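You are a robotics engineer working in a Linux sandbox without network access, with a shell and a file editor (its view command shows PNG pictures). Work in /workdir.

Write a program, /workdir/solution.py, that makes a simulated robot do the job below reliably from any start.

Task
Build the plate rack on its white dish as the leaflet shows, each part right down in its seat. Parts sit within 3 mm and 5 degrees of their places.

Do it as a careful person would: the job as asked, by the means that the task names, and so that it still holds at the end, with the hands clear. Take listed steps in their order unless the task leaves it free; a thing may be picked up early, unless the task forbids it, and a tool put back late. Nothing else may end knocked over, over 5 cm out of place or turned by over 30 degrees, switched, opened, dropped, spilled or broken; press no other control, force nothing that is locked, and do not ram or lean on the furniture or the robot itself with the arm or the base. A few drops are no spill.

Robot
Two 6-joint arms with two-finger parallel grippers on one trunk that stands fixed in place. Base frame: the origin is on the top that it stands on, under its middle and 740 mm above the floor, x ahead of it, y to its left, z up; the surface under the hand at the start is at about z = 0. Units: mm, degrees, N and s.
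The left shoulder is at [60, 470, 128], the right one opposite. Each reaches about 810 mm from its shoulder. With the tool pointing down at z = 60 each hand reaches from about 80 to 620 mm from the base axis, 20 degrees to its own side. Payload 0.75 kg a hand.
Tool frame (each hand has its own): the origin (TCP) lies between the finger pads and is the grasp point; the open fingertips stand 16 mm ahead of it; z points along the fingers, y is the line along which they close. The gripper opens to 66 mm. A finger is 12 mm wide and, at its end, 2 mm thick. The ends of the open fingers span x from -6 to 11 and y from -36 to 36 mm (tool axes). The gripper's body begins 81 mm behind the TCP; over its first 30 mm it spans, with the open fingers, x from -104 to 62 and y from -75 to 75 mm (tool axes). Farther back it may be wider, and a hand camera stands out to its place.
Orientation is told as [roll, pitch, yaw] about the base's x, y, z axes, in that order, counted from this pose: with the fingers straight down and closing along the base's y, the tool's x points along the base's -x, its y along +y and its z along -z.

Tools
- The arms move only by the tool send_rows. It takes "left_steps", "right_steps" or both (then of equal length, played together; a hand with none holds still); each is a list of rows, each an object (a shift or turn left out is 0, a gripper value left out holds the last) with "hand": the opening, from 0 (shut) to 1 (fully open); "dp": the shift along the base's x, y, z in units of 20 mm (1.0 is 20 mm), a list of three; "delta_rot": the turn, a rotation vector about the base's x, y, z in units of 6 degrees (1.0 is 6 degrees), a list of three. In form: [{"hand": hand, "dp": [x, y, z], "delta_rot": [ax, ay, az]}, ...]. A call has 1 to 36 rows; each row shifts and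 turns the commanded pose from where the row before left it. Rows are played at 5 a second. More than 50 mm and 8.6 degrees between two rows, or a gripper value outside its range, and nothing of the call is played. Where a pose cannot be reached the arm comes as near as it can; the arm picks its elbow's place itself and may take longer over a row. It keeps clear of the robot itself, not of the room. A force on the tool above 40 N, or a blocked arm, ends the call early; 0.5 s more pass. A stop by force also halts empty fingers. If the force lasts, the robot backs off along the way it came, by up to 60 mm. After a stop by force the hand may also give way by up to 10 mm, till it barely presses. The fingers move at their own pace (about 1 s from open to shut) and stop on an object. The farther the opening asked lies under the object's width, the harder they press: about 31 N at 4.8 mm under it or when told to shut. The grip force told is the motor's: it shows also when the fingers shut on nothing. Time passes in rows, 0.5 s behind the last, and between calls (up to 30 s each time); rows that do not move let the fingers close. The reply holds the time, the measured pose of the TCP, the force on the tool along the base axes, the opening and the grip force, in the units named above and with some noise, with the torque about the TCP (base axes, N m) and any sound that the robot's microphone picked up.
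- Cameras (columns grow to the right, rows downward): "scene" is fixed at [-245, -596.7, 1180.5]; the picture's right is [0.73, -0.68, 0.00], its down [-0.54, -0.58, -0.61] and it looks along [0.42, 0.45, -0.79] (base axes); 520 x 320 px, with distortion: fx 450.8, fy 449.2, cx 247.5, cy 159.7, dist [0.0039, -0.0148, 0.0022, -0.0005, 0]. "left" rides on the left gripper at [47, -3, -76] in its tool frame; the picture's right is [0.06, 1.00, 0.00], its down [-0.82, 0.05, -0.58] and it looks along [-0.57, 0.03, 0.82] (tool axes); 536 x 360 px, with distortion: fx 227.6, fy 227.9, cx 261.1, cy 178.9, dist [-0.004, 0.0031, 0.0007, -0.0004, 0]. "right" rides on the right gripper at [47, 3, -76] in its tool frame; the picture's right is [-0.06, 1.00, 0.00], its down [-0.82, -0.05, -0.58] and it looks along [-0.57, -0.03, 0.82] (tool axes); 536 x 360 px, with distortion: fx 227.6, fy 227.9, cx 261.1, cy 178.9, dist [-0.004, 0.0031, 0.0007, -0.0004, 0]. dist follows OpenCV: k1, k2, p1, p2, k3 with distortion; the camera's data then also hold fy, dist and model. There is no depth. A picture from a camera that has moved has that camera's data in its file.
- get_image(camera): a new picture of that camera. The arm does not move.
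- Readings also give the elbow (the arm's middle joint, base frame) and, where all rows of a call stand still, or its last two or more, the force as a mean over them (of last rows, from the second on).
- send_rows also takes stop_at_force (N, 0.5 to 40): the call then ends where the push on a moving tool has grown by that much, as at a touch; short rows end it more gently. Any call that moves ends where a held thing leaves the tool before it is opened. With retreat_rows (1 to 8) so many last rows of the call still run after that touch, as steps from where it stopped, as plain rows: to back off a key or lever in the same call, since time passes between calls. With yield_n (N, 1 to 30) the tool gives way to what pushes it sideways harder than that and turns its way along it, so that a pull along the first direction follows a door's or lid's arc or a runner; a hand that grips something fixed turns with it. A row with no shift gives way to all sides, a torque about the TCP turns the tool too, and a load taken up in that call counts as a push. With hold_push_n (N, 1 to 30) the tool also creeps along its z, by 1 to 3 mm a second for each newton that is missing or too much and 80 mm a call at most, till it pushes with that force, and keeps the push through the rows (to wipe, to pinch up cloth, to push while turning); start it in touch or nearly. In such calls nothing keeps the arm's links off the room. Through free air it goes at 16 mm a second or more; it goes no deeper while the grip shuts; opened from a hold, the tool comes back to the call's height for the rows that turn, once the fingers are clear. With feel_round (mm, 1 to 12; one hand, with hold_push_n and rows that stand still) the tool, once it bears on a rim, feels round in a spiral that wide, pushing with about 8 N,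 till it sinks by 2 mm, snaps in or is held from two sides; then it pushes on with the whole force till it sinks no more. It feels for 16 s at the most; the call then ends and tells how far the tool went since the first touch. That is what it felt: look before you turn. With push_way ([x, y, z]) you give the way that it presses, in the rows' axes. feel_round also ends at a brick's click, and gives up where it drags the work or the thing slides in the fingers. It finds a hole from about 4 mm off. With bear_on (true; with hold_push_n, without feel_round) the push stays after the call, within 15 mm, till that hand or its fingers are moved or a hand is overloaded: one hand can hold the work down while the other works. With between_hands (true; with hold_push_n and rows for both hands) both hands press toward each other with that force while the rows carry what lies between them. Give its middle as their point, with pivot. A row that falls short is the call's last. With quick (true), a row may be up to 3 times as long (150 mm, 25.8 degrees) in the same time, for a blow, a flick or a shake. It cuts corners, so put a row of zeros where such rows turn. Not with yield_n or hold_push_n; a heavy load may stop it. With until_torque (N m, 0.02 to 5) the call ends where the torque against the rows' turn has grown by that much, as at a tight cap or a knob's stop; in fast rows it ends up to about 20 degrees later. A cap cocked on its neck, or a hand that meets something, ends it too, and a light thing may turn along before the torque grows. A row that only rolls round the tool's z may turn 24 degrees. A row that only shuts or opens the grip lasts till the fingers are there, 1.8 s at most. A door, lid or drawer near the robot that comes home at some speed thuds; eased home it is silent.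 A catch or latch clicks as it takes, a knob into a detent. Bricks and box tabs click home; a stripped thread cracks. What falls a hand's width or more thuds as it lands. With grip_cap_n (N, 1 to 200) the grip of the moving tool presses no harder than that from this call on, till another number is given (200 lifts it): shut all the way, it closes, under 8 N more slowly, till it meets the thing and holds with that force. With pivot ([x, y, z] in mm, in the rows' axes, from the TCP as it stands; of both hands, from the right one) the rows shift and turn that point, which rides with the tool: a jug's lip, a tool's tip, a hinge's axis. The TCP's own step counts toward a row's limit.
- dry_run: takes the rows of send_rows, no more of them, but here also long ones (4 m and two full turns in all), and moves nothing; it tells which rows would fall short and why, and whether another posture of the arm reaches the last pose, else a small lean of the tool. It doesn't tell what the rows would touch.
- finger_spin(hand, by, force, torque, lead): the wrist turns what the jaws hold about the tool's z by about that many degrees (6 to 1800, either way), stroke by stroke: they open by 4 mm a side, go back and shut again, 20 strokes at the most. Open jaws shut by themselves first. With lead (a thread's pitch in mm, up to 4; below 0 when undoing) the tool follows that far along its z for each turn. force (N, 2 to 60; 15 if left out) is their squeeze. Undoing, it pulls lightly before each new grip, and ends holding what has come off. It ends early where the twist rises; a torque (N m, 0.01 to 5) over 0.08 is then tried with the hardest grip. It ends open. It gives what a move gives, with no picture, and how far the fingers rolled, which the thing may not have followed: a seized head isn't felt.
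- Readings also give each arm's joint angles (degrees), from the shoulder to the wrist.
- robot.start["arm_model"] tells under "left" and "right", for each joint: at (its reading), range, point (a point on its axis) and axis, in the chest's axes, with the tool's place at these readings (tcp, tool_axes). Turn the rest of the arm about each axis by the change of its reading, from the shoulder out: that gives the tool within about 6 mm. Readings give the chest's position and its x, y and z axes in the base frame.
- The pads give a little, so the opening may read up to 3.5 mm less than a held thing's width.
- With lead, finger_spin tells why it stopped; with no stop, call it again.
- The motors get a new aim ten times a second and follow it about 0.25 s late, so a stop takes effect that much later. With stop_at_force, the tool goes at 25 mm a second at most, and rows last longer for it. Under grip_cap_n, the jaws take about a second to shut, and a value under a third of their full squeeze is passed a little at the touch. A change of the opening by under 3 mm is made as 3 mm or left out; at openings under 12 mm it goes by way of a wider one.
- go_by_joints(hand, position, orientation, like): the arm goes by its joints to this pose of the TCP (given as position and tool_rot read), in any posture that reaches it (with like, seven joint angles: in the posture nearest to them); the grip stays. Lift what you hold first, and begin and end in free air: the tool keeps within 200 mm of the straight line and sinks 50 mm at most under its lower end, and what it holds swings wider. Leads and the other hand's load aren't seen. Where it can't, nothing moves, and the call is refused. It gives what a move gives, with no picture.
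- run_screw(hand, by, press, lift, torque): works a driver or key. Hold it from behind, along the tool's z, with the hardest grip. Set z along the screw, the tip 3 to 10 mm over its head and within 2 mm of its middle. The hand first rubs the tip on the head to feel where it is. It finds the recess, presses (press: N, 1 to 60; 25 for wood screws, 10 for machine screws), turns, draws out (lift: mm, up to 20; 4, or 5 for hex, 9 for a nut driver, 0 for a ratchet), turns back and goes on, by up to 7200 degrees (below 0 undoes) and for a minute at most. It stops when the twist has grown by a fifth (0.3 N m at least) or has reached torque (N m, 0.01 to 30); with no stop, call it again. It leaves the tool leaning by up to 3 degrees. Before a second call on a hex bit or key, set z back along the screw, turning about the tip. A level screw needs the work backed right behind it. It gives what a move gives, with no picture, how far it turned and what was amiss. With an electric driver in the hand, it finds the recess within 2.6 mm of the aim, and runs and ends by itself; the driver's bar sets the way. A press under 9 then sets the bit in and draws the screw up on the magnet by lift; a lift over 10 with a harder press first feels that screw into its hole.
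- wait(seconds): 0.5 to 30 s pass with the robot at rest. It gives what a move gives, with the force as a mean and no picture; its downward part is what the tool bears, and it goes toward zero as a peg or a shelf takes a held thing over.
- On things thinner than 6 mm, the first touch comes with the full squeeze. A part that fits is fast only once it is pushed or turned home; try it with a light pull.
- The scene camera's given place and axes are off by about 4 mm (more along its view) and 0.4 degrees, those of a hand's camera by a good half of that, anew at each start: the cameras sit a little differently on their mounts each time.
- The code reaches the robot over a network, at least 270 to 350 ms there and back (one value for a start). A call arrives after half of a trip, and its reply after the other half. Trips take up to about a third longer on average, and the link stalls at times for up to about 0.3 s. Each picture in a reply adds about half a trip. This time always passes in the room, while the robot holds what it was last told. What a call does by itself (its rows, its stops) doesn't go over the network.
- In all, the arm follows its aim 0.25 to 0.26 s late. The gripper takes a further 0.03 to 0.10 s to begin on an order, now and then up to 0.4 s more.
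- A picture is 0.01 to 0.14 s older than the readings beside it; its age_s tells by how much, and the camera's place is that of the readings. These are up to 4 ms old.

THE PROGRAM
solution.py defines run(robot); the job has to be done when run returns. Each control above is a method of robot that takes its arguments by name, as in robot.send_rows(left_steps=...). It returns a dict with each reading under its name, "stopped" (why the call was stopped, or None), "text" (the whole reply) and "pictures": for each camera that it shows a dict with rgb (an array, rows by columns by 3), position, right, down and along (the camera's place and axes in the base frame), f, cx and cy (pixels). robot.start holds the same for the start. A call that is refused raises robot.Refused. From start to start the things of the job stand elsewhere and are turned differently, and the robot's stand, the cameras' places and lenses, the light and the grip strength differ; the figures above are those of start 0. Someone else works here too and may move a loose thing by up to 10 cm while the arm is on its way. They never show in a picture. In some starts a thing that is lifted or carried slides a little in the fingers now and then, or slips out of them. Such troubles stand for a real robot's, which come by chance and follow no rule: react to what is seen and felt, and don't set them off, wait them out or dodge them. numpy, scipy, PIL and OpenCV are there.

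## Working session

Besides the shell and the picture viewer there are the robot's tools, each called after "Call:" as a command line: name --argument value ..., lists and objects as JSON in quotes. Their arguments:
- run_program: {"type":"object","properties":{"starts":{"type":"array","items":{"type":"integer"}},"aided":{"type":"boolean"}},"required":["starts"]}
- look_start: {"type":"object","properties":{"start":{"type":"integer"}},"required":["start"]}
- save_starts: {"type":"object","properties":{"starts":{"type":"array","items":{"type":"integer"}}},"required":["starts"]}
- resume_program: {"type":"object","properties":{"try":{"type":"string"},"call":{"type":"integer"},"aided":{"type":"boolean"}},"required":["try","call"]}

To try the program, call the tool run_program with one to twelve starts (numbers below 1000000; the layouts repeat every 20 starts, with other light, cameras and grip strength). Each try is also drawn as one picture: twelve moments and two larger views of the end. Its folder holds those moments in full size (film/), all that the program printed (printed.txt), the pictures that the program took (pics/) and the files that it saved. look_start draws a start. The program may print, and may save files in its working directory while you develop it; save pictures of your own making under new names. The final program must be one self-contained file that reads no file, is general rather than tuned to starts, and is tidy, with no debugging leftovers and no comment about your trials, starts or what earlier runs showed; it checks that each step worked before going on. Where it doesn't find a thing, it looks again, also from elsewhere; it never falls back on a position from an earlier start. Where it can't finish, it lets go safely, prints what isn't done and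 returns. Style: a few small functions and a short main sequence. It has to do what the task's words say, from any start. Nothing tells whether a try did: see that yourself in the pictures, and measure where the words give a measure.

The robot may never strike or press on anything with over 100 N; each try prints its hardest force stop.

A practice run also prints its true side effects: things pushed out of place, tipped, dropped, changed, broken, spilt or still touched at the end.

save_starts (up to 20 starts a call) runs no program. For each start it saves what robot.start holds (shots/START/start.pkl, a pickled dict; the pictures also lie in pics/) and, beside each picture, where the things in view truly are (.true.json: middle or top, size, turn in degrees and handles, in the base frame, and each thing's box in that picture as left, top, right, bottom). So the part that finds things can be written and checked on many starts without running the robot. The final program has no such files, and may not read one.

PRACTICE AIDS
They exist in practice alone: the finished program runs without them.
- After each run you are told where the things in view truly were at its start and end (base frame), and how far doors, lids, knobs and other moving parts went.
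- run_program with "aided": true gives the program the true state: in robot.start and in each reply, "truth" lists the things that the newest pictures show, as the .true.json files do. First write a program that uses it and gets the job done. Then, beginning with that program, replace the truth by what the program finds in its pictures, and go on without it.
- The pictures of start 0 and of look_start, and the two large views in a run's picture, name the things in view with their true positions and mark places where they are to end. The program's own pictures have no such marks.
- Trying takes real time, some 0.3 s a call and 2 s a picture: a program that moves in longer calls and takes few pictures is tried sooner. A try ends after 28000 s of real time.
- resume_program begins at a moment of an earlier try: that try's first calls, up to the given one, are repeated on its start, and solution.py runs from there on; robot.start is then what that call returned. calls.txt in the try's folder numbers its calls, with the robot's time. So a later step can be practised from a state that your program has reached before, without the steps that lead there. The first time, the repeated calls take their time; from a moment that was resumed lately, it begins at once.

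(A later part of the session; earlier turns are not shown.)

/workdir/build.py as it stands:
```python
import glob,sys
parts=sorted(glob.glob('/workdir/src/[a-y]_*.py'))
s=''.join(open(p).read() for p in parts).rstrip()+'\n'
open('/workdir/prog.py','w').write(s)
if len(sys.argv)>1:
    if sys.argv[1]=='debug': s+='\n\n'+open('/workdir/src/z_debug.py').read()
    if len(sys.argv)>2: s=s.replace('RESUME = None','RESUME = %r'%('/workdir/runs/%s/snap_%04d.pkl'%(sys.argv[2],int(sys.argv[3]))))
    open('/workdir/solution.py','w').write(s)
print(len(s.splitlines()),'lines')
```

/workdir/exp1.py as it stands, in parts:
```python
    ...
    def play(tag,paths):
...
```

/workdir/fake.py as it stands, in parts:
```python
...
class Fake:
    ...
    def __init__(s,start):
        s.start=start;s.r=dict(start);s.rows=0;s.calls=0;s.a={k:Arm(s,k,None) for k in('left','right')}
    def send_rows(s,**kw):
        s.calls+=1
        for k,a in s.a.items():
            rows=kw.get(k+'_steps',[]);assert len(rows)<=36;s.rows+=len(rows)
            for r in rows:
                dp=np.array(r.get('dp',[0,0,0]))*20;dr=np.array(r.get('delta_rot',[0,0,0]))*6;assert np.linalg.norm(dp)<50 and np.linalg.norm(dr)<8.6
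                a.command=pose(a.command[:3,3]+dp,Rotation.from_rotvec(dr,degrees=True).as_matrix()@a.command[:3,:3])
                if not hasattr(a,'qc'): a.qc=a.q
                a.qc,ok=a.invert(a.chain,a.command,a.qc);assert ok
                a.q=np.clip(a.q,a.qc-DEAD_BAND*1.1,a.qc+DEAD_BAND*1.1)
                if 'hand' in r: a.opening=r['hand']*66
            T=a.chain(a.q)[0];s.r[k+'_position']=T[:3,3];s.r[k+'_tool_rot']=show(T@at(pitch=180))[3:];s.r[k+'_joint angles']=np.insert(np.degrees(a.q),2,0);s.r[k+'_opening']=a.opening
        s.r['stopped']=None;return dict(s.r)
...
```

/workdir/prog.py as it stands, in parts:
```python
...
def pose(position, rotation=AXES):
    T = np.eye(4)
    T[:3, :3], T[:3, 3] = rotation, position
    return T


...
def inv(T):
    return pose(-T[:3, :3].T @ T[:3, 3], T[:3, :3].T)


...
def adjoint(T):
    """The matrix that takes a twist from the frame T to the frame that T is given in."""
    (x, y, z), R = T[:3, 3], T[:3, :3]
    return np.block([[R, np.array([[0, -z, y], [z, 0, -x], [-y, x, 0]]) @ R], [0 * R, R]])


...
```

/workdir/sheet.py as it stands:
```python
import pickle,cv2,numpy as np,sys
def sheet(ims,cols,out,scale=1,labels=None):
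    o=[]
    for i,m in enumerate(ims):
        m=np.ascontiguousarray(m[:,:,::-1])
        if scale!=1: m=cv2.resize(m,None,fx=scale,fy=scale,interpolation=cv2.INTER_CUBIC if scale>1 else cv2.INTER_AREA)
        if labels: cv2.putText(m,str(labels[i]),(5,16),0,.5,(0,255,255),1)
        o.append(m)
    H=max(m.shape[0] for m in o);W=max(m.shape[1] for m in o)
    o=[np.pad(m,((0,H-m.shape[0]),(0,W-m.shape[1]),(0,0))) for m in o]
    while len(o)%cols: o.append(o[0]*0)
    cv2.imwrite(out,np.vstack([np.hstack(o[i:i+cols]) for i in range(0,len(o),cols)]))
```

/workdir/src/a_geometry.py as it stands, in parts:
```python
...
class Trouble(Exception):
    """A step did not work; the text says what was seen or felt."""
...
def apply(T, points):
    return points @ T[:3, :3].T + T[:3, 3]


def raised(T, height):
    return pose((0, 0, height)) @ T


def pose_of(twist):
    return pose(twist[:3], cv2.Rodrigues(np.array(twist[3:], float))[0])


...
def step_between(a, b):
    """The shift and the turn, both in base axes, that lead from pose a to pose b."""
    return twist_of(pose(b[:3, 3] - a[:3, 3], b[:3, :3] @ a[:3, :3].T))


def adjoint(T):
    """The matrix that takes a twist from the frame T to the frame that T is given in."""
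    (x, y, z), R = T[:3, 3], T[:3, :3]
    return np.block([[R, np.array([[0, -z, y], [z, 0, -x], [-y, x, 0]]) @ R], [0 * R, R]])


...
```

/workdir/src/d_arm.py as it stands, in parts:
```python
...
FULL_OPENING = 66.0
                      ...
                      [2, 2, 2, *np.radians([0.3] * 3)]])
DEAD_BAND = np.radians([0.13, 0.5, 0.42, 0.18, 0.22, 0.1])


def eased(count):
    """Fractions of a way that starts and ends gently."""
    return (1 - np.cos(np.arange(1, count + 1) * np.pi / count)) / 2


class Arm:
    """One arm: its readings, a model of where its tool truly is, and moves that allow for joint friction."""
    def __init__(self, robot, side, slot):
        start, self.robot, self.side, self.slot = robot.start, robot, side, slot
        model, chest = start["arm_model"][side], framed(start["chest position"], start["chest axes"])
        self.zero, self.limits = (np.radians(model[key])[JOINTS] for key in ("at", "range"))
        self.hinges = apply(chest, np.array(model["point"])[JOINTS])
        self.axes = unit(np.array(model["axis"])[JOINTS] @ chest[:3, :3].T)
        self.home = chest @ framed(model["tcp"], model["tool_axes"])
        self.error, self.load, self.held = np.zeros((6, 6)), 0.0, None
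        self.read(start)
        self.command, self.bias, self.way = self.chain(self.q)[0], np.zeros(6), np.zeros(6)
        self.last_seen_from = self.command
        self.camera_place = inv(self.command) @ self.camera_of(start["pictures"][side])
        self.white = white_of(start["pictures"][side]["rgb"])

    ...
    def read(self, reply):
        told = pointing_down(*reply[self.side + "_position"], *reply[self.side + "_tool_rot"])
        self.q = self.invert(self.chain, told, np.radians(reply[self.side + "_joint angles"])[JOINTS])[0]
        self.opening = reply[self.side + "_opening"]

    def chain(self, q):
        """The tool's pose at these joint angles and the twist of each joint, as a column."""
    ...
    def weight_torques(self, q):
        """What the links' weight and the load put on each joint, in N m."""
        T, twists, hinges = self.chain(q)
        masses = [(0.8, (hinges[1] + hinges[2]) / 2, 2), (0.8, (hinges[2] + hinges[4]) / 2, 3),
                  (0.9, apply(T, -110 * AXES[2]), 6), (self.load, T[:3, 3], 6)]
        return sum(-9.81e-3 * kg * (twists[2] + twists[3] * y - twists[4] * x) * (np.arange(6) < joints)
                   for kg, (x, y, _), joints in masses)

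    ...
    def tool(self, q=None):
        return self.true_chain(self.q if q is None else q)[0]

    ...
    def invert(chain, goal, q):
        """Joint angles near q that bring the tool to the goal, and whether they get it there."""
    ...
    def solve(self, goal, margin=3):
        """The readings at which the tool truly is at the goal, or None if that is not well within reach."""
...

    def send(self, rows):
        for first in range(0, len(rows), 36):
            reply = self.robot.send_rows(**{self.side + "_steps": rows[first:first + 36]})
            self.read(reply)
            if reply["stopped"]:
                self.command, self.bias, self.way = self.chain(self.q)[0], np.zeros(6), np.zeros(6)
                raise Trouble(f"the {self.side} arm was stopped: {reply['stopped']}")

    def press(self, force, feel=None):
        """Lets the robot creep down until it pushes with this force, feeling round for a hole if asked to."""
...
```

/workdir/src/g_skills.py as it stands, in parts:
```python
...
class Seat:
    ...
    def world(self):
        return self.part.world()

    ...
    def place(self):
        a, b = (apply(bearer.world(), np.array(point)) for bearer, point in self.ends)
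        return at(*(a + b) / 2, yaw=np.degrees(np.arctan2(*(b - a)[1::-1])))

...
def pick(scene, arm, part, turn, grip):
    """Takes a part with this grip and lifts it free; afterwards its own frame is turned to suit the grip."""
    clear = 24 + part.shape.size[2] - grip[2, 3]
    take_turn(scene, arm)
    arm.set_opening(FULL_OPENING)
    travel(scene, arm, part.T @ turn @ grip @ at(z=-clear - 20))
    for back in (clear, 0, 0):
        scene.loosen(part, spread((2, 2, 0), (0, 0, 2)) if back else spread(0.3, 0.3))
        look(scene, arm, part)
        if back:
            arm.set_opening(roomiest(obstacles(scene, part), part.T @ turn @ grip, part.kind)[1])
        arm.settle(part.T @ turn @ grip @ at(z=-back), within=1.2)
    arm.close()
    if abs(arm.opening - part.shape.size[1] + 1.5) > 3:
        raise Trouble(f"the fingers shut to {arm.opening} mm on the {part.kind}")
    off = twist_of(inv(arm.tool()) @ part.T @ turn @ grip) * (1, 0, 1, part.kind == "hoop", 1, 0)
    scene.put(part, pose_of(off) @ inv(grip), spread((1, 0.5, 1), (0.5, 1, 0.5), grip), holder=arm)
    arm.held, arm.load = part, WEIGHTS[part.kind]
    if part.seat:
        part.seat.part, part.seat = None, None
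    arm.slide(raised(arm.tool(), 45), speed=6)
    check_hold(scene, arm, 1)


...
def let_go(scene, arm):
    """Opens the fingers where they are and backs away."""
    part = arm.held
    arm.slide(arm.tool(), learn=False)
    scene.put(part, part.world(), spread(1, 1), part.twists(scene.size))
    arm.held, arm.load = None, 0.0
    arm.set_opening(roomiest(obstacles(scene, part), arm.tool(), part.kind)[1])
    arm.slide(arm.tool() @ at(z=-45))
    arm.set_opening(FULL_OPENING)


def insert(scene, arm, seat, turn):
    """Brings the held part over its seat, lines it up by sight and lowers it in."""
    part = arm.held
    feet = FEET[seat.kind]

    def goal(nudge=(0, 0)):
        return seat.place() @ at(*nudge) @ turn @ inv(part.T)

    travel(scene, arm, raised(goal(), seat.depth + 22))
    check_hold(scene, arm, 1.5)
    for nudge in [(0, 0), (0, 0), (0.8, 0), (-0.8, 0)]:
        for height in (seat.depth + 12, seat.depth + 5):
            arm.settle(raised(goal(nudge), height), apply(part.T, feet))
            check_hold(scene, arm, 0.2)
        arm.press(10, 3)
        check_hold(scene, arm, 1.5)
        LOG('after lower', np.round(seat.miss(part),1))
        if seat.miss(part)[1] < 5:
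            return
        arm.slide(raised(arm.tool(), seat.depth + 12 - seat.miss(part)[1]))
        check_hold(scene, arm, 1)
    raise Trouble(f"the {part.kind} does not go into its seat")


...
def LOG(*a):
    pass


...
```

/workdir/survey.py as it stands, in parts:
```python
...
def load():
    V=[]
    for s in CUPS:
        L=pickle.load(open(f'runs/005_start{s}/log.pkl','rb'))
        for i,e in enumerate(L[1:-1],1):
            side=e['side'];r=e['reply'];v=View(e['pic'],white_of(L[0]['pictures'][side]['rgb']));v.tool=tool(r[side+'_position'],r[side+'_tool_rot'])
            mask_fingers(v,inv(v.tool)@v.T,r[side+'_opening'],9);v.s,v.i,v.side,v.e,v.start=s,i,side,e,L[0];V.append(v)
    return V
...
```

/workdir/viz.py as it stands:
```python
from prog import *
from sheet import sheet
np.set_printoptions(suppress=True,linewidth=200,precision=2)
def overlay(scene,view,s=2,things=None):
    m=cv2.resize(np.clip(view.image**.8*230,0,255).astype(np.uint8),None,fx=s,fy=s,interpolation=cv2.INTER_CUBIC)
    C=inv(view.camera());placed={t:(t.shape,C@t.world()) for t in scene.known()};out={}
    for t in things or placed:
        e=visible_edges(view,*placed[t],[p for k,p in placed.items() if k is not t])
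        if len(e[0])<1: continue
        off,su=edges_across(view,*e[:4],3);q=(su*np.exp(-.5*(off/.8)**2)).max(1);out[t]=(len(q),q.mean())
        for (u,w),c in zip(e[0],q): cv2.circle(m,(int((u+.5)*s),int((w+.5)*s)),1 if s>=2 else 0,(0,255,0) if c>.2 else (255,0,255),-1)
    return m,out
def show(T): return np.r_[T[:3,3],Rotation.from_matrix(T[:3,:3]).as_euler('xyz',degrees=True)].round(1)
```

```bash
cd /workdir && export OMP_NUM_THREADS=1 && cat > j5.py <<'E'
from viz import *
import pickle,glob,sys
D=[];G=0
for run,last in (('010_start3',55),('010_start7',56),('013_start3',50),('013_start7',49)):
  R=pickle.load(open(f'runs/{run}/rec.pkl','rb'));sc,_,_=pickle.load(open(sorted(glob.glob(f'runs/{run}/snap*'))[0],'rb'))
  for a in sc.arms:
    side=a.side;cmd=a.home.copy();qc=a.zero.copy();a.q=a.zero.copy();play=np.zeros(6)
    for n,(name,kw,o) in enumerate(R[:last],1):
        if name=='send_rows' and side+'_steps' in kw:
            for r in kw[side+'_steps']:
                cmd=pose(cmd[:3,3]+np.array(r.get('dp',[0,0,0]))*20,Rotation.from_rotvec(np.array(r.get('delta_rot',[0,0,0]))*6.,degrees=True).as_matrix()@cmd[:3,:3])
                q=a.invert(a.chain,cmd,qc)[0];play=np.clip(play+(q-qc)/DEAD_BAND,-1,1);qc=q
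            a.read(o)
            if 4<len(kw[side+'_steps'])<36:
                T,tw,_=a.chain(a.q);J=adjoint(pose(-T[:3,3]))@tw;J=np.vstack([J[:3],T[:3,:3].T@J[3:]])
                D.append((G,qc-a.q,play.copy(),a.weight_torques(a.q),np.linalg.inv(J),J))
    G+=1
X=[];Y=[]
for g,lag,w,t,Ji,J in D:
    x=np.zeros((6,18+6*G));x[:,:6]=np.diag(t);x[:,6:12]=np.diag(w);x[:,12:18]=np.diag(w*abs(t));x[:,18+6*g:24+6*g]=Ji*[1,1,1,.01,.01,.01];X.append(x);Y.append(lag)
X=np.degrees(np.array(X));X[:,:,:18]/=57.3;Y=np.degrees(np.array(Y));A=X.reshape(-1,X.shape[2])
c=np.linalg.solve(A.T@A+np.eye(A.shape[1])*.02,A.T@Y.ravel());print(len(D));print(c.reshape(-1,6));r=Y-X@c;print('res',r.std(0),'raw',Y.std(0))
print('task',np.array([d[5]@np.radians(e) for d,e in zip(D,r)]).std(0)*[1,1,1,57,57,57]);T=np.array([d[3] for d in D]);print(T.min(0),T.max(0))
E
python j5.py
```

```text
93
[[ 0.   -0.14 -0.09 -0.81  0.43  0.01]
 [ 0.18  0.28  1.39  0.12  0.17  0.14]
 [ 0.    0.07 -0.25  0.18  0.59  0.01]
 [ 0.06  0.37 -5.66 -1.69  1.46  0.03]
 [ 0.64 -0.62 -6.8   1.68  1.31  0.1 ]
 [-0.31  0.35 -6.88 -1.75  1.1  -0.04]
 [ 1.03 -0.72 -7.14  1.84  1.34  0.04]
 [-0.56  1.59 -6.22 -1.29  1.51 -0.3 ]
 [ 0.78 -0.81 -6.48  1.5   1.36 -0.1 ]
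 [-0.22  0.22 -6.92 -1.57  1.22  0.01]
 [ 0.67 -0.35 -7.15  1.73  1.15  0.14]]
res [0.16 0.2  0.31 0.13 0.25 0.2 ] raw [0.43 1.05 1.24 0.73 1.15 0.54]
task [0.79 1.08 1.31 0.21 0.17 0.19]
[ 0.    1.31  3.45 -0.21 -0.26 -0.  ] [0.   9.49 3.9  0.2  0.09 0.  ]
```

```bash
cd /workdir && export OMP_NUM_THREADS=1 && python - <<'E'
p='src/a_geometry.py';s=open(p).read()
s=s.replace('''def adjoint(T):''','''def stepped(T, step):
    return pose(T[:3, 3] + step[:3], pose_of(step)[:3, :3] @ T[:3, :3])


def adjoint(T):''')
open(p,'w').write(s)
p='src/d_arm.py';s=open(p).read()
s=s.replace('''DEAD_BAND = np.radians([0.13, 0.5, 0.42, 0.18, 0.22, 0.1])
''','''DEAD_BAND = np.radians([0.16, 0.28, 0.45, 0.13, 0.2, 0.13])
DEAD_BAND_PER_LOAD, GIVE_PER_LOAD = np.radians([[0, 0.07, 0, 0, 0, 0], [0, 0.14, 0.09, 0.8, 0, 0]])
''')
s=s.replace('''        self.command, self.bias, self.way = self.chain(self.q)[0], np.zeros(6), np.zeros(6)
        self.last_seen_from = self.command
        self.camera_place = inv(self.command) @''','''        self.way, self.last_seen_from = np.zeros(6), self.chain(self.q)[0]
        self.command = self.aim(self.q)
        self.camera_place = inv(self.last_seen_from) @''')
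s=s[:s.index('    def send(self')]+'''    def send(self, rows, **options):
        """Plays rows; True if the robot stopped them, which puts its commanded pose where the tool is."""
        for first in range(0, len(rows), 36):
            reply = self.robot.send_rows(**{self.side + "_steps": rows[first:first + 36]}, **options)
            self.read(reply)
            if options: LOG('send', options, [l for l in reply['text'].splitlines() if 'went' in l], reply[self.side+'_ft_force'])
            if reply["stopped"]:
                self.command, self.way = self.chain(self.q)[0], np.zeros(6)
                return True
        return False

    def aim(self, q):
        """The pose to command for these readings, allowing for the arm's sag and each joint's friction."""
        load = self.weight_torques(q)
        return self.chain(q - GIVE_PER_LOAD * load + self.way * (DEAD_BAND + DEAD_BAND_PER_LOAD * abs(load)))[0]

    def follow(self, path, free=True):
        """Plays joint readings, one a row; if the tool ends in free air, its miss is allowed for from now on."""
        rows = []
        for before, q in zip([self.q] + path, path):
            self.way = np.clip(self.way + np.clip((q - before) / np.radians(0.04), -0.6, 0.6), -1, 1)
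            last, self.command = self.command, self.aim(q)
            step = step_between(last, self.command) / np.repeat([20, np.radians(6)], 3)
            count = int(max(np.linalg.norm(step[:3]) / 2.4, np.linalg.norm(step[3:]) / 1.4)) + 1
            rows += [{"dp": (step[:3] / count).tolist(), "delta_rot": (step[3:] / count).tolist()}] * count
        if self.send(rows):
            raise Trouble(f"the {self.side} arm was stopped on its way")
        if free:
            self.command = stepped(self.command, 0.6 * step_between(self.chain(path[-1])[0], self.chain(self.q)[0]))

    def slide(self, goal, speed=8.0, free=True):
        """Moves the tool straight to the goal, at so many mm a row."""
        start, q, path = self.tool(), self.q, []
        step = step_between(start, goal)
        for part in eased(int(max(np.linalg.norm(step[:3]), 200 * np.linalg.norm(step[3:])) / speed) + 5):
            q, there = self.invert(self.true_chain, stepped(start, part * step), q)
            if not there:
                raise Trouble(f"the {self.side} arm cannot reach that far")
            path.append(q)
        self.follow(path, free)

    def settle(self, goal, points=np.zeros(3), within=1.0):
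        """Slides again and again until these points of the tool frame are where the goal puts them."""
        for tries in range(7):
            miss = np.linalg.norm((apply(self.tool(), points) - apply(goal, points)) * (1, 1, 0.3), axis=-1).max()
            LOG('  settle', (apply(self.tool(), points) - apply(goal, points)).ravel())
            if miss < within + 0.2 * tries:
                return
            self.slide(goal)
        raise Trouble(f"the {self.side} arm stays {miss:.1f} mm off its aim")

    def feel_down(self):
        """Has the robot feel round for a hole under what it holds and press it in."""
        if not self.send([{}] * 5, hold_push_n=9, push_way=[0, 0, -1], feel_round=2.5):
            self.send([{"dp": [0, 0, -0.07]}] * 25, stop_at_force=2)

    def set_opening(self, opening):
        if abs(opening - self.opening) > 1:
            self.send([{"hand": opening / FULL_OPENING}] * 2)

    def close(self):
        self.send([{"hand": 0.0}] * 3)


'''
open(p,'w').write(s)
p='src/g_skills.py';s=open(p).read()
s=s.replace("learn=False","free=False")
s=s.replace('''        arm.press(10, 3)
''','''        arm.settle(raised(goal(nudge), height), apply(part.T, feet))
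        arm.slide(raised(goal(nudge), -4), speed=2.5, free=False)
        above = np.inf
        LOG('lowered', (inv(seat.place()) @ part.world())[:3,3])
        while 2.5 < seat.miss(part)[1] < above - 2:
            above = seat.miss(part)[1]
            arm.feel_down()
            LOG('felt', (inv(seat.place()) @ part.world())[:3,3])
''')
s=s.replace("within=1.2)","within=1.3)")
open(p,'w').write(s)
s=open('fake.py').read().replace("s.a={k:Arm(s,k,None) for k in('left','right')}","s.a={k:Arm(s,k,None) for k in('left','right')}").replace("a.q=np.clip(a.q,a.qc-DEAD_BAND*1.1,a.qc+DEAD_BAND*1.1)","c=a.qc+GIVE_PER_LOAD*a.weight_torques(a.qc);a.q=np.clip(a.q,c-DEAD_BAND*1.1,c+DEAD_BAND*1.1)")
open('fake.py','w').write(s)
E
python build.py debug
```

```text
1267 lines
```

Call:
run_program --starts '[3,7]' --aided true

```text
start 3: the program ran to its end; ended at 374 s after 153 calls; force stops 0; side effects: pr hoop0 is still touched; picture: runs/014_start3/film.png
truly, at the start (base frame, mm): cross bar middle [421.0, 314.0, 36.0], turned -90.0 degrees; cross bar middle [476.0, 314.0, 36.0], turned -90.0 degrees; long rail middle [446.0, -1.0, 34.0], turned -90.0 degrees; long rail middle [492.0, -1.0, 34.0], turned -90.0 degrees; plate hoop middle [291.0, 404.0, 69.0], turned -90.0 degrees; plate hoop middle [291.0, 368.0, 69.0], turned -90.0 degrees; plate hoop middle [291.0, 332.0, 69.0], turned -90.0 degrees; plate hoop middle [291.0, 296.0, 69.0], turned -90.0 degrees; plate hoop middle [291.0, 260.0, 69.0], turned -90.0 degrees; plate hoop middle [291.0, 224.0, 69.0], turned -90.0 degrees; glass peg middle [451.0, -239.0, 75.0], turned -90.0 degrees; glass peg middle [451.0, -287.0, 75.0], turned -90.0 degrees; glass peg middle [451.0, -335.0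, 75.0], turned -90.0 degrees; glass peg middle [451.0, -383.0, 75.0], turned -90.0 degrees; cutlery cup middle [259.0, -250.0, 59.0], turned 112.0 degrees; cup divider middle [299.0, -366.0, 66.0], turned -90.0 degrees
truly, at the end (base frame, mm): cross bar middle [307.0, 140.0, 42.0], turned 0.0 degrees; cross bar middle [307.0, -60.0, 42.0], turned 0.0 degrees; long rail middle [262.0, 40.0, 56.0], turned -90.0 degrees; long rail middle [352.0, 40.0, 56.0], turned -90.0 degrees; plate hoop middle [291.0, 405.0, 115.0], turned -90.0 degrees; plate hoop middle [291.0, 368.0, 69.0], turned -90.0 degrees; plate hoop middle [291.0, 332.0, 69.0], turned -90.0 degrees; plate hoop middle [291.0, 296.0, 69.0], turned -90.0 degrees; plate hoop middle [291.0, 260.0, 69.0], turned -90.0 degrees; plate hoop middle [291.0, 224.0, 69.0], turned -90.0 degrees; glass peg middle [451.0, -239.0, 75.0], turned -90.0 degrees; glass peg middle [451.0, -287.0, 75.0], turned -90.0 degrees; glass peg middle [451.0, -335.0, 75.0], turned -90.0 degrees; glass peg middle [451.0, -383.0, 75.0], turned -90.0 degrees; cutlery cup middle [259.0, -250.0, 59.0], turned 112.0 degrees; cup divider middle [299.0, -366.0, 66.0], turned -90.0 degrees
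EXC 153 Trouble('the hoop has left the fingers')
calls 153 clock 374.1 cpu 103

start 7: the program ran to its end; ended at 430 s after 182 calls; force stops 0; side effects: pr hoop1 is still touched; picture: runs/014_start7/film.png
truly, at the start (base frame, mm): cross bar middle [421.0, 314.0, 36.0], turned -90.0 degrees; cross bar middle [457.0, 246.0, 36.0], turned 90.0 degrees; long rail middle [446.0, -1.0, 34.0], turned -90.0 degrees; long rail middle [492.0, -1.0, 34.0], turned -90.0 degrees; plate hoop middle [291.0, 404.0, 69.0], turned -90.0 degrees; plate hoop middle [291.0, 368.0, 69.0], turned -90.0 degrees; plate hoop middle [291.0, 332.0, 69.0], turned -90.0 degrees; plate hoop middle [291.0, 296.0, 69.0], turned -90.0 degrees; plate hoop middle [291.0, 260.0, 69.0], turned -90.0 degrees; plate hoop middle [291.0, 224.0, 69.0], turned -90.0 degrees; glass peg middle [451.0, -239.0, 75.0], turned -90.0 degrees; glass peg middle [451.0, -287.0, 75.0], turned -90.0 degrees; glass peg middle [451.0, -335.0, 75.0], turned -90.0 degrees; glass peg middle [451.0, -383.0, 75.0], turned -90.0 degrees; cutlery cup middle [372.0, -320.0, 59.0], turned 3.0 degrees; cup divider middle [299.0, -366.0, 66.0], turned -90.0 degrees
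truly, at the end (base frame, mm): cross bar middle [307.0, 139.0, 42.0], turned 0.0 degrees; cross bar middle [307.0, -61.0, 42.0], turned 0.0 degrees; long rail middle [262.0, 39.0, 56.0], turned -90.0 degrees; long rail middle [352.0, 40.0, 56.0], turned -90.0 degrees; plate hoop middle [308.0, -36.0, 103.0], turned -89.0 degrees; plate hoop middle [308.0, -1.0, 123.0], turned -89.0 degrees; plate hoop middle [291.0, 332.0, 69.0], turned -90.0 degrees; plate hoop middle [291.0, 296.0, 69.0], turned -90.0 degrees; plate hoop middle [291.0, 260.0, 69.0], turned -90.0 degrees; plate hoop middle [291.0, 224.0, 69.0], turned -90.0 degrees; glass peg middle [451.0, -239.0, 75.0], turned -90.0 degrees; glass peg middle [451.0, -287.0, 75.0], turned -90.0 degrees; glass peg middle [451.0, -335.0, 75.0], turned -90.0 degrees; glass peg middle [451.0, -383.0, 75.0], turned -90.0 degrees; cutlery cup middle [372.0, -320.0, 59.0], turned 3.0 degrees; cup divider middle [299.0, -366.0, 66.0], turned -90.0 degrees
EXC 182 Trouble('the hoop has left the fingers')
calls 182 clock 430.1 cpu 120
```

```bash
cd /workdir && cat > lg.sh <<'E'
#!/bin/bash
# lg.sh run from to : compact log
grep -v -e '^  File' -e '^    ' runs/$1/log.txt | awk -v a=${2:-0} -v b=${3:-99999} '$1>=a && $1<=b' | sed -e 's/  */ /g' -e 's/\[ /[/g' -e 's/; the commanded pose is now the measured one//' -e 's/the left tool went since the first touch//' -e "s/'hold_push_n': 9, 'push_way': .0, 0, -1., //" | cut -c1-${W:-200}
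E
chmod +x lg.sh; ./lg.sh 014_start7 42 | grep -v settle | grep -v ' look ' | awk '!(/dish:/ && !/held/)' | cut -c1-170; ./lg.sh 014_start7 135 | grep ' look '; ./lg.sh 014_start3 | grep -e lowered -e felt -e 'after low' -e confirm -e '!!'
```

```text
 42 131 bar held [-14.6 -1. 37.1 -179.5 -9.9 179.8] dish: [0.7 -60.8 28.3 -0.2 -0. 0.1] true [306. -61. 65.] yaw 0.0 tilt 0 err [0.2 0.3 -0.7]
 44 134 bar held [-14.6 -1.1 37.1 -179.6 -9.9 179.8] dish: [-0.2 -60.5 17. -0.2 0. 0.2] true [305. -61. 53.] yaw 0.0 tilt 0 err [0.3 0.6 0. ]
 48 143 lowered [0.5 -0.4 -0.4]
 49 143 bar held [-14.7 -1.1 37.3 -179.5 -10. -179.9] dish: [0.6 -61.5 5.4 -0.2 -0.1 0.1] true [306. -61. 42.] yaw 0.0 tilt 0 err [0.1 -0.4 -0.6]
 49 143 after lower [1. -0.5]
 49 143 > let_go
 53 152 > confirm
 54 152 confirm 0.7 0.2
 54 152 === fill 1 bar
 54 152 > pick
 65 177 bar held [6.8 -0.6 34.1 -179.7 -9.7 179.9] dish: [117.1 312.1 43.2 0. -0.5 -90.4] true [421. 313. 81.] yaw -90.0 tilt 0 err [1.6 -0.8 -1.8]
 65 177 > insert
 68 188 bar held [7. -0.7 33.9 -179.8 -9.7 180. ] dish: [0.6 139.9 34.6 0.3 0. 0.2] true [305. 140. 72.] yaw 0.0 tilt 1 err [1.1 -0.2 -1.4]
 71 193 bar held [7. -0.8 33.9 -179.9 -9.7 180. ] dish: [-0. 138.7 25.4 -0. -0.2 -0.1] true [305. 139. 63.] yaw 0.0 tilt 1 err [0.4 -0.3 -1.6]
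 73 196 bar held [7. -0.8 33.9 -179.9 -9.7 180. ] dish: [0. 138.8 18.9 -0.2 -0.3 0.1] true [305. 139. 56.] yaw 0.0 tilt 1 err [0.4 -0.2 -1.1]
 74 200 lowered [0.5 0.6 -1.4]
 75 200 bar held [6.9 -0.8 33.9 -179.8 -9.5 -179.9] dish: [0.9 139.8 4.5 0. -0.5 0.1] true [305. 140. 42.] yaw 0.0 tilt 0 err [1.3 -0.2 -1.5]
 75 200 after lower [1.3 -0.8]
 75 200 > let_go
 79 208 > confirm
 80 208 confirm 0.9 -0.5
 80 208 === fill 2 rail
 80 208 > pick
 91 233 rail held [11.4 -0.6 27.1 -179.9 -20.2 180. ] dish: [142.1 -2.2 43.6 0.3 0. -90.1] true [447. -1. 78.] yaw -90.0 tilt 0 err [0.5 -1.2 -0.4]
 91 233 > insert
 93 238 rail held [11.2 -0.7 27. -179.9 -20.1 -180. ] dish: [-43.7 38.2 68.1 0.1 -0.3 -89.7] true [262. 40. 101.] yaw -90.0 tilt 0 err [-0.3 -1.7 1.1]
 95 241 rail held [11.6 -0.7 26.9 -179.9 -20.2 -180. ] dish: [-43.9 39.3 58.1 -0.1 0.2 -90. ] true [262. 41. 91.] yaw -90.0 tilt 0 err [-0.4 -1.8 1.1]
 97 243 rail held [11.3 -0.7 27. -179.9 -20. -180. ] dish: [-45. 38.1 50.5 -0.1 0.2 -90. ] true [261. 40. 83.] yaw -90.0 tilt 0 err [-0.4 -1.9 1.5]
 102 256 lowered [-1.4 -0.3 1.3]
 103 256 rail held [11.6 -0.7 26.8 -180. -20.4 -179.7] dish: [-43.9 36.8 22.3 0.2 0. -89.9] true [262. 38. 56.] yaw -90.0 tilt 0 err [-0.4 -1.3 0.3]
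 103 256 after lower [3. 1.3]
 103 256 > let_go
 107 265 > confirm
 108 265 confirm 1.6 1.5
 108 265 === fill 3 rail
 108 265 > pick
 119 292 rail held [15.4 0.1 24.3 -179.9 -30.1 179.8] dish: [186.4 -1.5 44.7 -0.5 0.1 90.2] true [491. -1. 79.] yaw -90.0 tilt 0 err [0.8 -0.5 -0.3]
 119 292 > insert
 121 297 rail held [15.5 0.2 24.3 -179.9 -30.1 179.8] dish: [44.1 38.4 67.3 -0.1 -0. 90.7] true [350. 38. 101.] yaw -89.0 tilt 0 err [-0.5 0.4 0.3]
 125 303 rail held [15.7 0.2 24.2 -179.9 -30.1 179.8] dish: [46.9 39.2 57. -0.1 -0.1 89.9] true [352. 39. 90.] yaw -90.0 tilt 0 err [0.3 0.2 1. ]
 127 306 rail held [15.8 0.2 24.1 -179.9 -30. 179.8] dish: [46.6 38.6 51.4 -0.2 -0. 90. ] true [352. 39. 85.] yaw -90.0 tilt 0 err [0. -0.4 0.4]
 128 311 lowered [0.8 -0.1 1.4]
 129 311 rail held [15.9 0.3 23.6 -179.9 -30.2 179.9] dish: [46.6 39.5 22.3 -0.3 -0.1 90.1] true [352. 40. 56.] yaw -90.0 tilt 0 err [0. -0.5 0.3]
 129 311 after lower [0.9 1.4]
 129 311 > let_go
 133 320 > confirm
 134 320 confirm 0.7 1.9
 134 320 === fill 4 hoop
 134 320 > pick
 147 350 hoop held [-0.7 40.3 85.9 -154.7 -0.2 -179.7] dish: [-15.8 407.7 49.2 0.3 0.4 -0.8] true [291. 405. 115.] yaw -91.0 tilt 1 err [-1. 2.4 -0.4]
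 147 350 > insert
 149 358 hoop held [-1. 40.3 86.3 -154.7 -0. -179.6] dish: [0.4 -36.5 76.5 0.2 -0. 0.7] true [306. -36. 144.] yaw -89.0 tilt 0 err [-0.2 -0.6 -2.1]
 151 361 hoop held [-0.8 40.9 86.4 -154.4 -0.2 -179.6] dish: [1.2 -34.9 68.9 0.5 0.1 0.5] true [307. -35. 137.] yaw -89.0 tilt 1 err [-0.2 -0.4 -2.8]
 153 364 hoop held [-0.8 41.4 86.7 -154. -0.3 -179.6] dish: [0.9 -36.3 62.2 0.2 0. 0.3] true [306. -36. 131.] yaw -90.0 tilt 1 err [0.5 -0.5 -3.4]
 154 369 lowered [1.9 -2.9 -0.7]
 155 369 hoop held [0. 43.2 85.8 -152.7 -0.9 -179.5] dish: [2.2 -37. 34.6 0.6 0.3 0.5] true [308. -36. 103.] yaw -89.0 tilt 0 err [-0. -1.4 -3. ]
 155 369 after lower [1.7 -0.8]
 155 369 > let_go
 159 378 > confirm
 160 378 confirm 1.2 -1.2
 160 378 === fill 5 hoop
 160 378 > pick
 170 400 hoop held [0.3 41. 83.2 -154.2 0.2 -179.8] dish: [-14.8 369. 51.2 0.9 -0.5 -0.5] true [292. 367. 115.] yaw -91.0 tilt 1 err [-1.8 1.2 1.5]
 170 400 > insert
 172 407 hoop held [0.3 42.5 82.1 -153.2 0.3 -179.9] dish: [-0.3 -5. 79.9 1.1 0.3 0.9] true [305. -6. 146.] yaw -89.0 tilt 0 err [0.5 0.1 -0.8]
 176 414 hoop held [0.1 43.4 82.2 -152.6 0.4 -179.9] dish: [1.9 -3.9 69. 0.8 -0.2 0.7] true [307. -5. 136.] yaw -89.0 tilt 1 err [0.3 0.4 -1.7]
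 179 418 hoop held [0.2 44.2 82.1 -152.1 0.3 -179.9] dish: [0.9 -4.8 61.3 0.3 -0.2 0.5] true [306. -6. 129.] yaw -90.0 tilt 2 err [0.2 0.9 -2.3]
 181 425 lowered [1.9 -4.3 6.5]
 182 425 !! stopped in row 5 (left hand): the held thing left the tool []
 182 430 send {'feel_round': 2.5} [': [-1.3, 0.8, -13.0]'] [0.6, -0.2, 0.2]
 182 430 felt [-0.3 -1.6 -6.8]
 182 430 TROUBLE in insert the hoop has left the fingers
 182 430 Traceback (most recent call last):
 137 332 look l [288.8 427. 158.4 -154.2 -0.3 179.5] op 65.8 dis?:69/0.10 hoo:283/0.54 rai:41/0.56 bar:49/0.64 hoo:49/0.35 hoo:46/0.42 hoo:56/0.35 hoo:49/0.31 hoo:96/0.37 hoo:62/0.41
 140 337 look l [289.7 416.7 138.7 -154.3 -0.4 179.8] op 21.0 hoo:174/0.57 hoo:44/0.38 hoo:49/0.36 hoo:59/0.37 hoo:55/0.44
 143 342 look l [289.7 403.7 113. -154.6 0.1 179.9] op 21.0 dis?:51/0.09 hoo:117/0.56 hoo:53/0.32 hoo:55/0.40
 147 350 look l [289.3 406.9 160.1 -155. -0.4 179.4] op 1.7 dis?:71/0.13 hoo:226/0.57 rai:47/0.61 bar:60/0.58 hoo:45/0.35 hoo:56/0.35 hoo:66/0.28 hoo:60/0.38 hoo:42/0.40
 149 358 look l [303.8 -37.4 187.7 -154.9 -0.1 -179.1] op 1.7 dis:126/0.37 peg:41/0.50 cup:243/0.47 rai:110/0.60 rai:72/0.57 bar:56/0.46 div:43/0.45 hoo:42/0.35 div:55/0.45
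 151 361 look l [304.7 -36.4 180.4 -154.9 -0.1 -179.2] op 1.7 dis:127/0.39 peg:41/0.48 cup:243/0.48 rai:100/0.59 rai:69/0.63 bar:53/0.51 div:44/0.47 hoo:41/0.35 div:51/0.46
 153 364 look l [304.2 -37. 174.3 -154.2 -0. -179.4] op 1.7 dis:122/0.39 cup:240/0.50 rai:92/0.58 rai:68/0.64 bar:50/0.56 div:44/0.46 hoo:42/0.34 div:53/0.47
 155 369 look l [305.8 -38.2 146.7 -153.3 0.3 -178.9] op 1.7 dis:112/0.36 cup:236/0.49 rai:59/0.52 rai:55/0.64 div:42/0.47 hoo:37/0.40
 160 378 look l [305.5 -18.5 187.3 -153.1 0.8 -178.7] op 65.8 dis:174/0.47 cup:212/0.48 rai:73/0.63 rai:77/0.63 bar:77/0.53 hoo:65/0.40 div:53/0.51
 162 386 look l [289.1 388.6 158.4 -154.8 0.2 179.9] op 65.8 dis?:57/0.17 hoo:229/0.60 rai:54/0.61 hoo:46/0.34 hoo:51/0.40 hoo:54/0.33 hoo:96/0.36 hoo:62/0.37
 165 390 look l [289.6 378.5 138.6 -155.1 -0.3 179.8] op 21.8 dis?:67/0.13 hoo:181/0.58 rai:54/0.57 bar:64/0.60 hoo:44/0.39 hoo:47/0.29 hoo:62/0.35 hoo:55/0.39
 167 394 look l [290.4 367. 114. -155.3 -0.2 179.5] op 21.8 hoo:137/0.57 hoo:52/0.34 hoo:55/0.37
 170 400 look l [290.2 367.1 160.1 -155.1 0.2 179.5] op 1.7 hoo:231/0.58 rai:65/0.58 hoo:53/0.25 hoo:65/0.38 hoo:60/0.37 hoo:42/0.39
 172 407 look l [305.5 -7.5 188.4 -154.3 -0.7 -179.3] op 1.7 dis:168/0.42 peg:60/0.44 cup:220/0.47 rai:109/0.56 rai:74/0.59 bar:56/0.54 hoo:42/0.41 div:47/0.43
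 176 414 look l [306.8 -5.9 178. -153.4 -0.3 -179.4] op 1.7 dis:168/0.43 peg:60/0.49 cup:218/0.46 rai:102/0.54 rai:78/0.61 bar:54/0.59 hoo:42/0.41 div:48/0.47
 179 418 look l [305.6 -6. 170.7 -152.4 -0.2 -179.6] op 1.7 dis:174/0.46 peg:53/0.46 cup:214/0.47 rai:97/0.53 rai:79/0.60 bar:49/0.57 hoo:43/0.39 div:49/0.49
 48 143 lowered [0.6 0.1 -1.4]
 49 143 after lower [1.3 -0.4]
 53 152 > confirm
 54 152 confirm 1.4 -0.7
 81 213 lowered [-0.2 -0.4 -0.8]
 82 213 after lower [0.5 -0.1]
 86 221 > confirm
 87 221 confirm 0.8 0.1
 105 263 lowered [1.5 -0.9 10.6]
 106 263 !! stopped in row 5 (right hand): it sank and bears again, or is held from two sides []
 106 266 felt [0.8 -1.2 0.9]
 108 283 !! stopped in row 3 (right hand): the force on the tool changed by as much as was asked; the commanded pose now lies on the row's line, as far along as the tool got []
 108 285 felt [1.2 -1.5 0.3]
 109 285 after lower [2.2 2.1]
 113 293 > confirm
 114 293 confirm 2.8 2.3
 136 336 lowered [1.6 -0.4 10.5]
 137 336 !! stopped in row 5 (right hand): it sank and bears again, or is held from two sides []
 137 340 felt [-0.3 0.3 0.7]
 138 340 after lower [0.8 1.8]
 142 348 > confirm
 143 348 confirm 1.8 2.3
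```

```bash
cd /workdir; ls; wc -l src/*.py
```

```text
ba.pkl
ba.py
build.py
cams.pkl
core0.py
crop.py
err.py
exp1.py
fake.py
j2.py
j3.py
j4.py
j5.py
jlog.py
leaf2.py
lg.sh
lib1.py
log.pkl
m0.py
old
pics
plot.py
poses.py
prog.py
rc.py
runs
shapes0.py
sheet.py
shots
solution.py
src
start0
survey.py
t2.py
t3.py
t4.py
t5.py
t6.py
t7.py
t8.py
t_det.py
t_survey.py
v
viz.py
   90 src/a_geometry.py
  141 src/b_shapes.py
  255 src/c_vision.py
  182 src/d_arm.py
  167 src/e_scene.py
  121 src/f_moves.py
  224 src/g_skills.py
   85 src/z_debug.py
 1265 total
```

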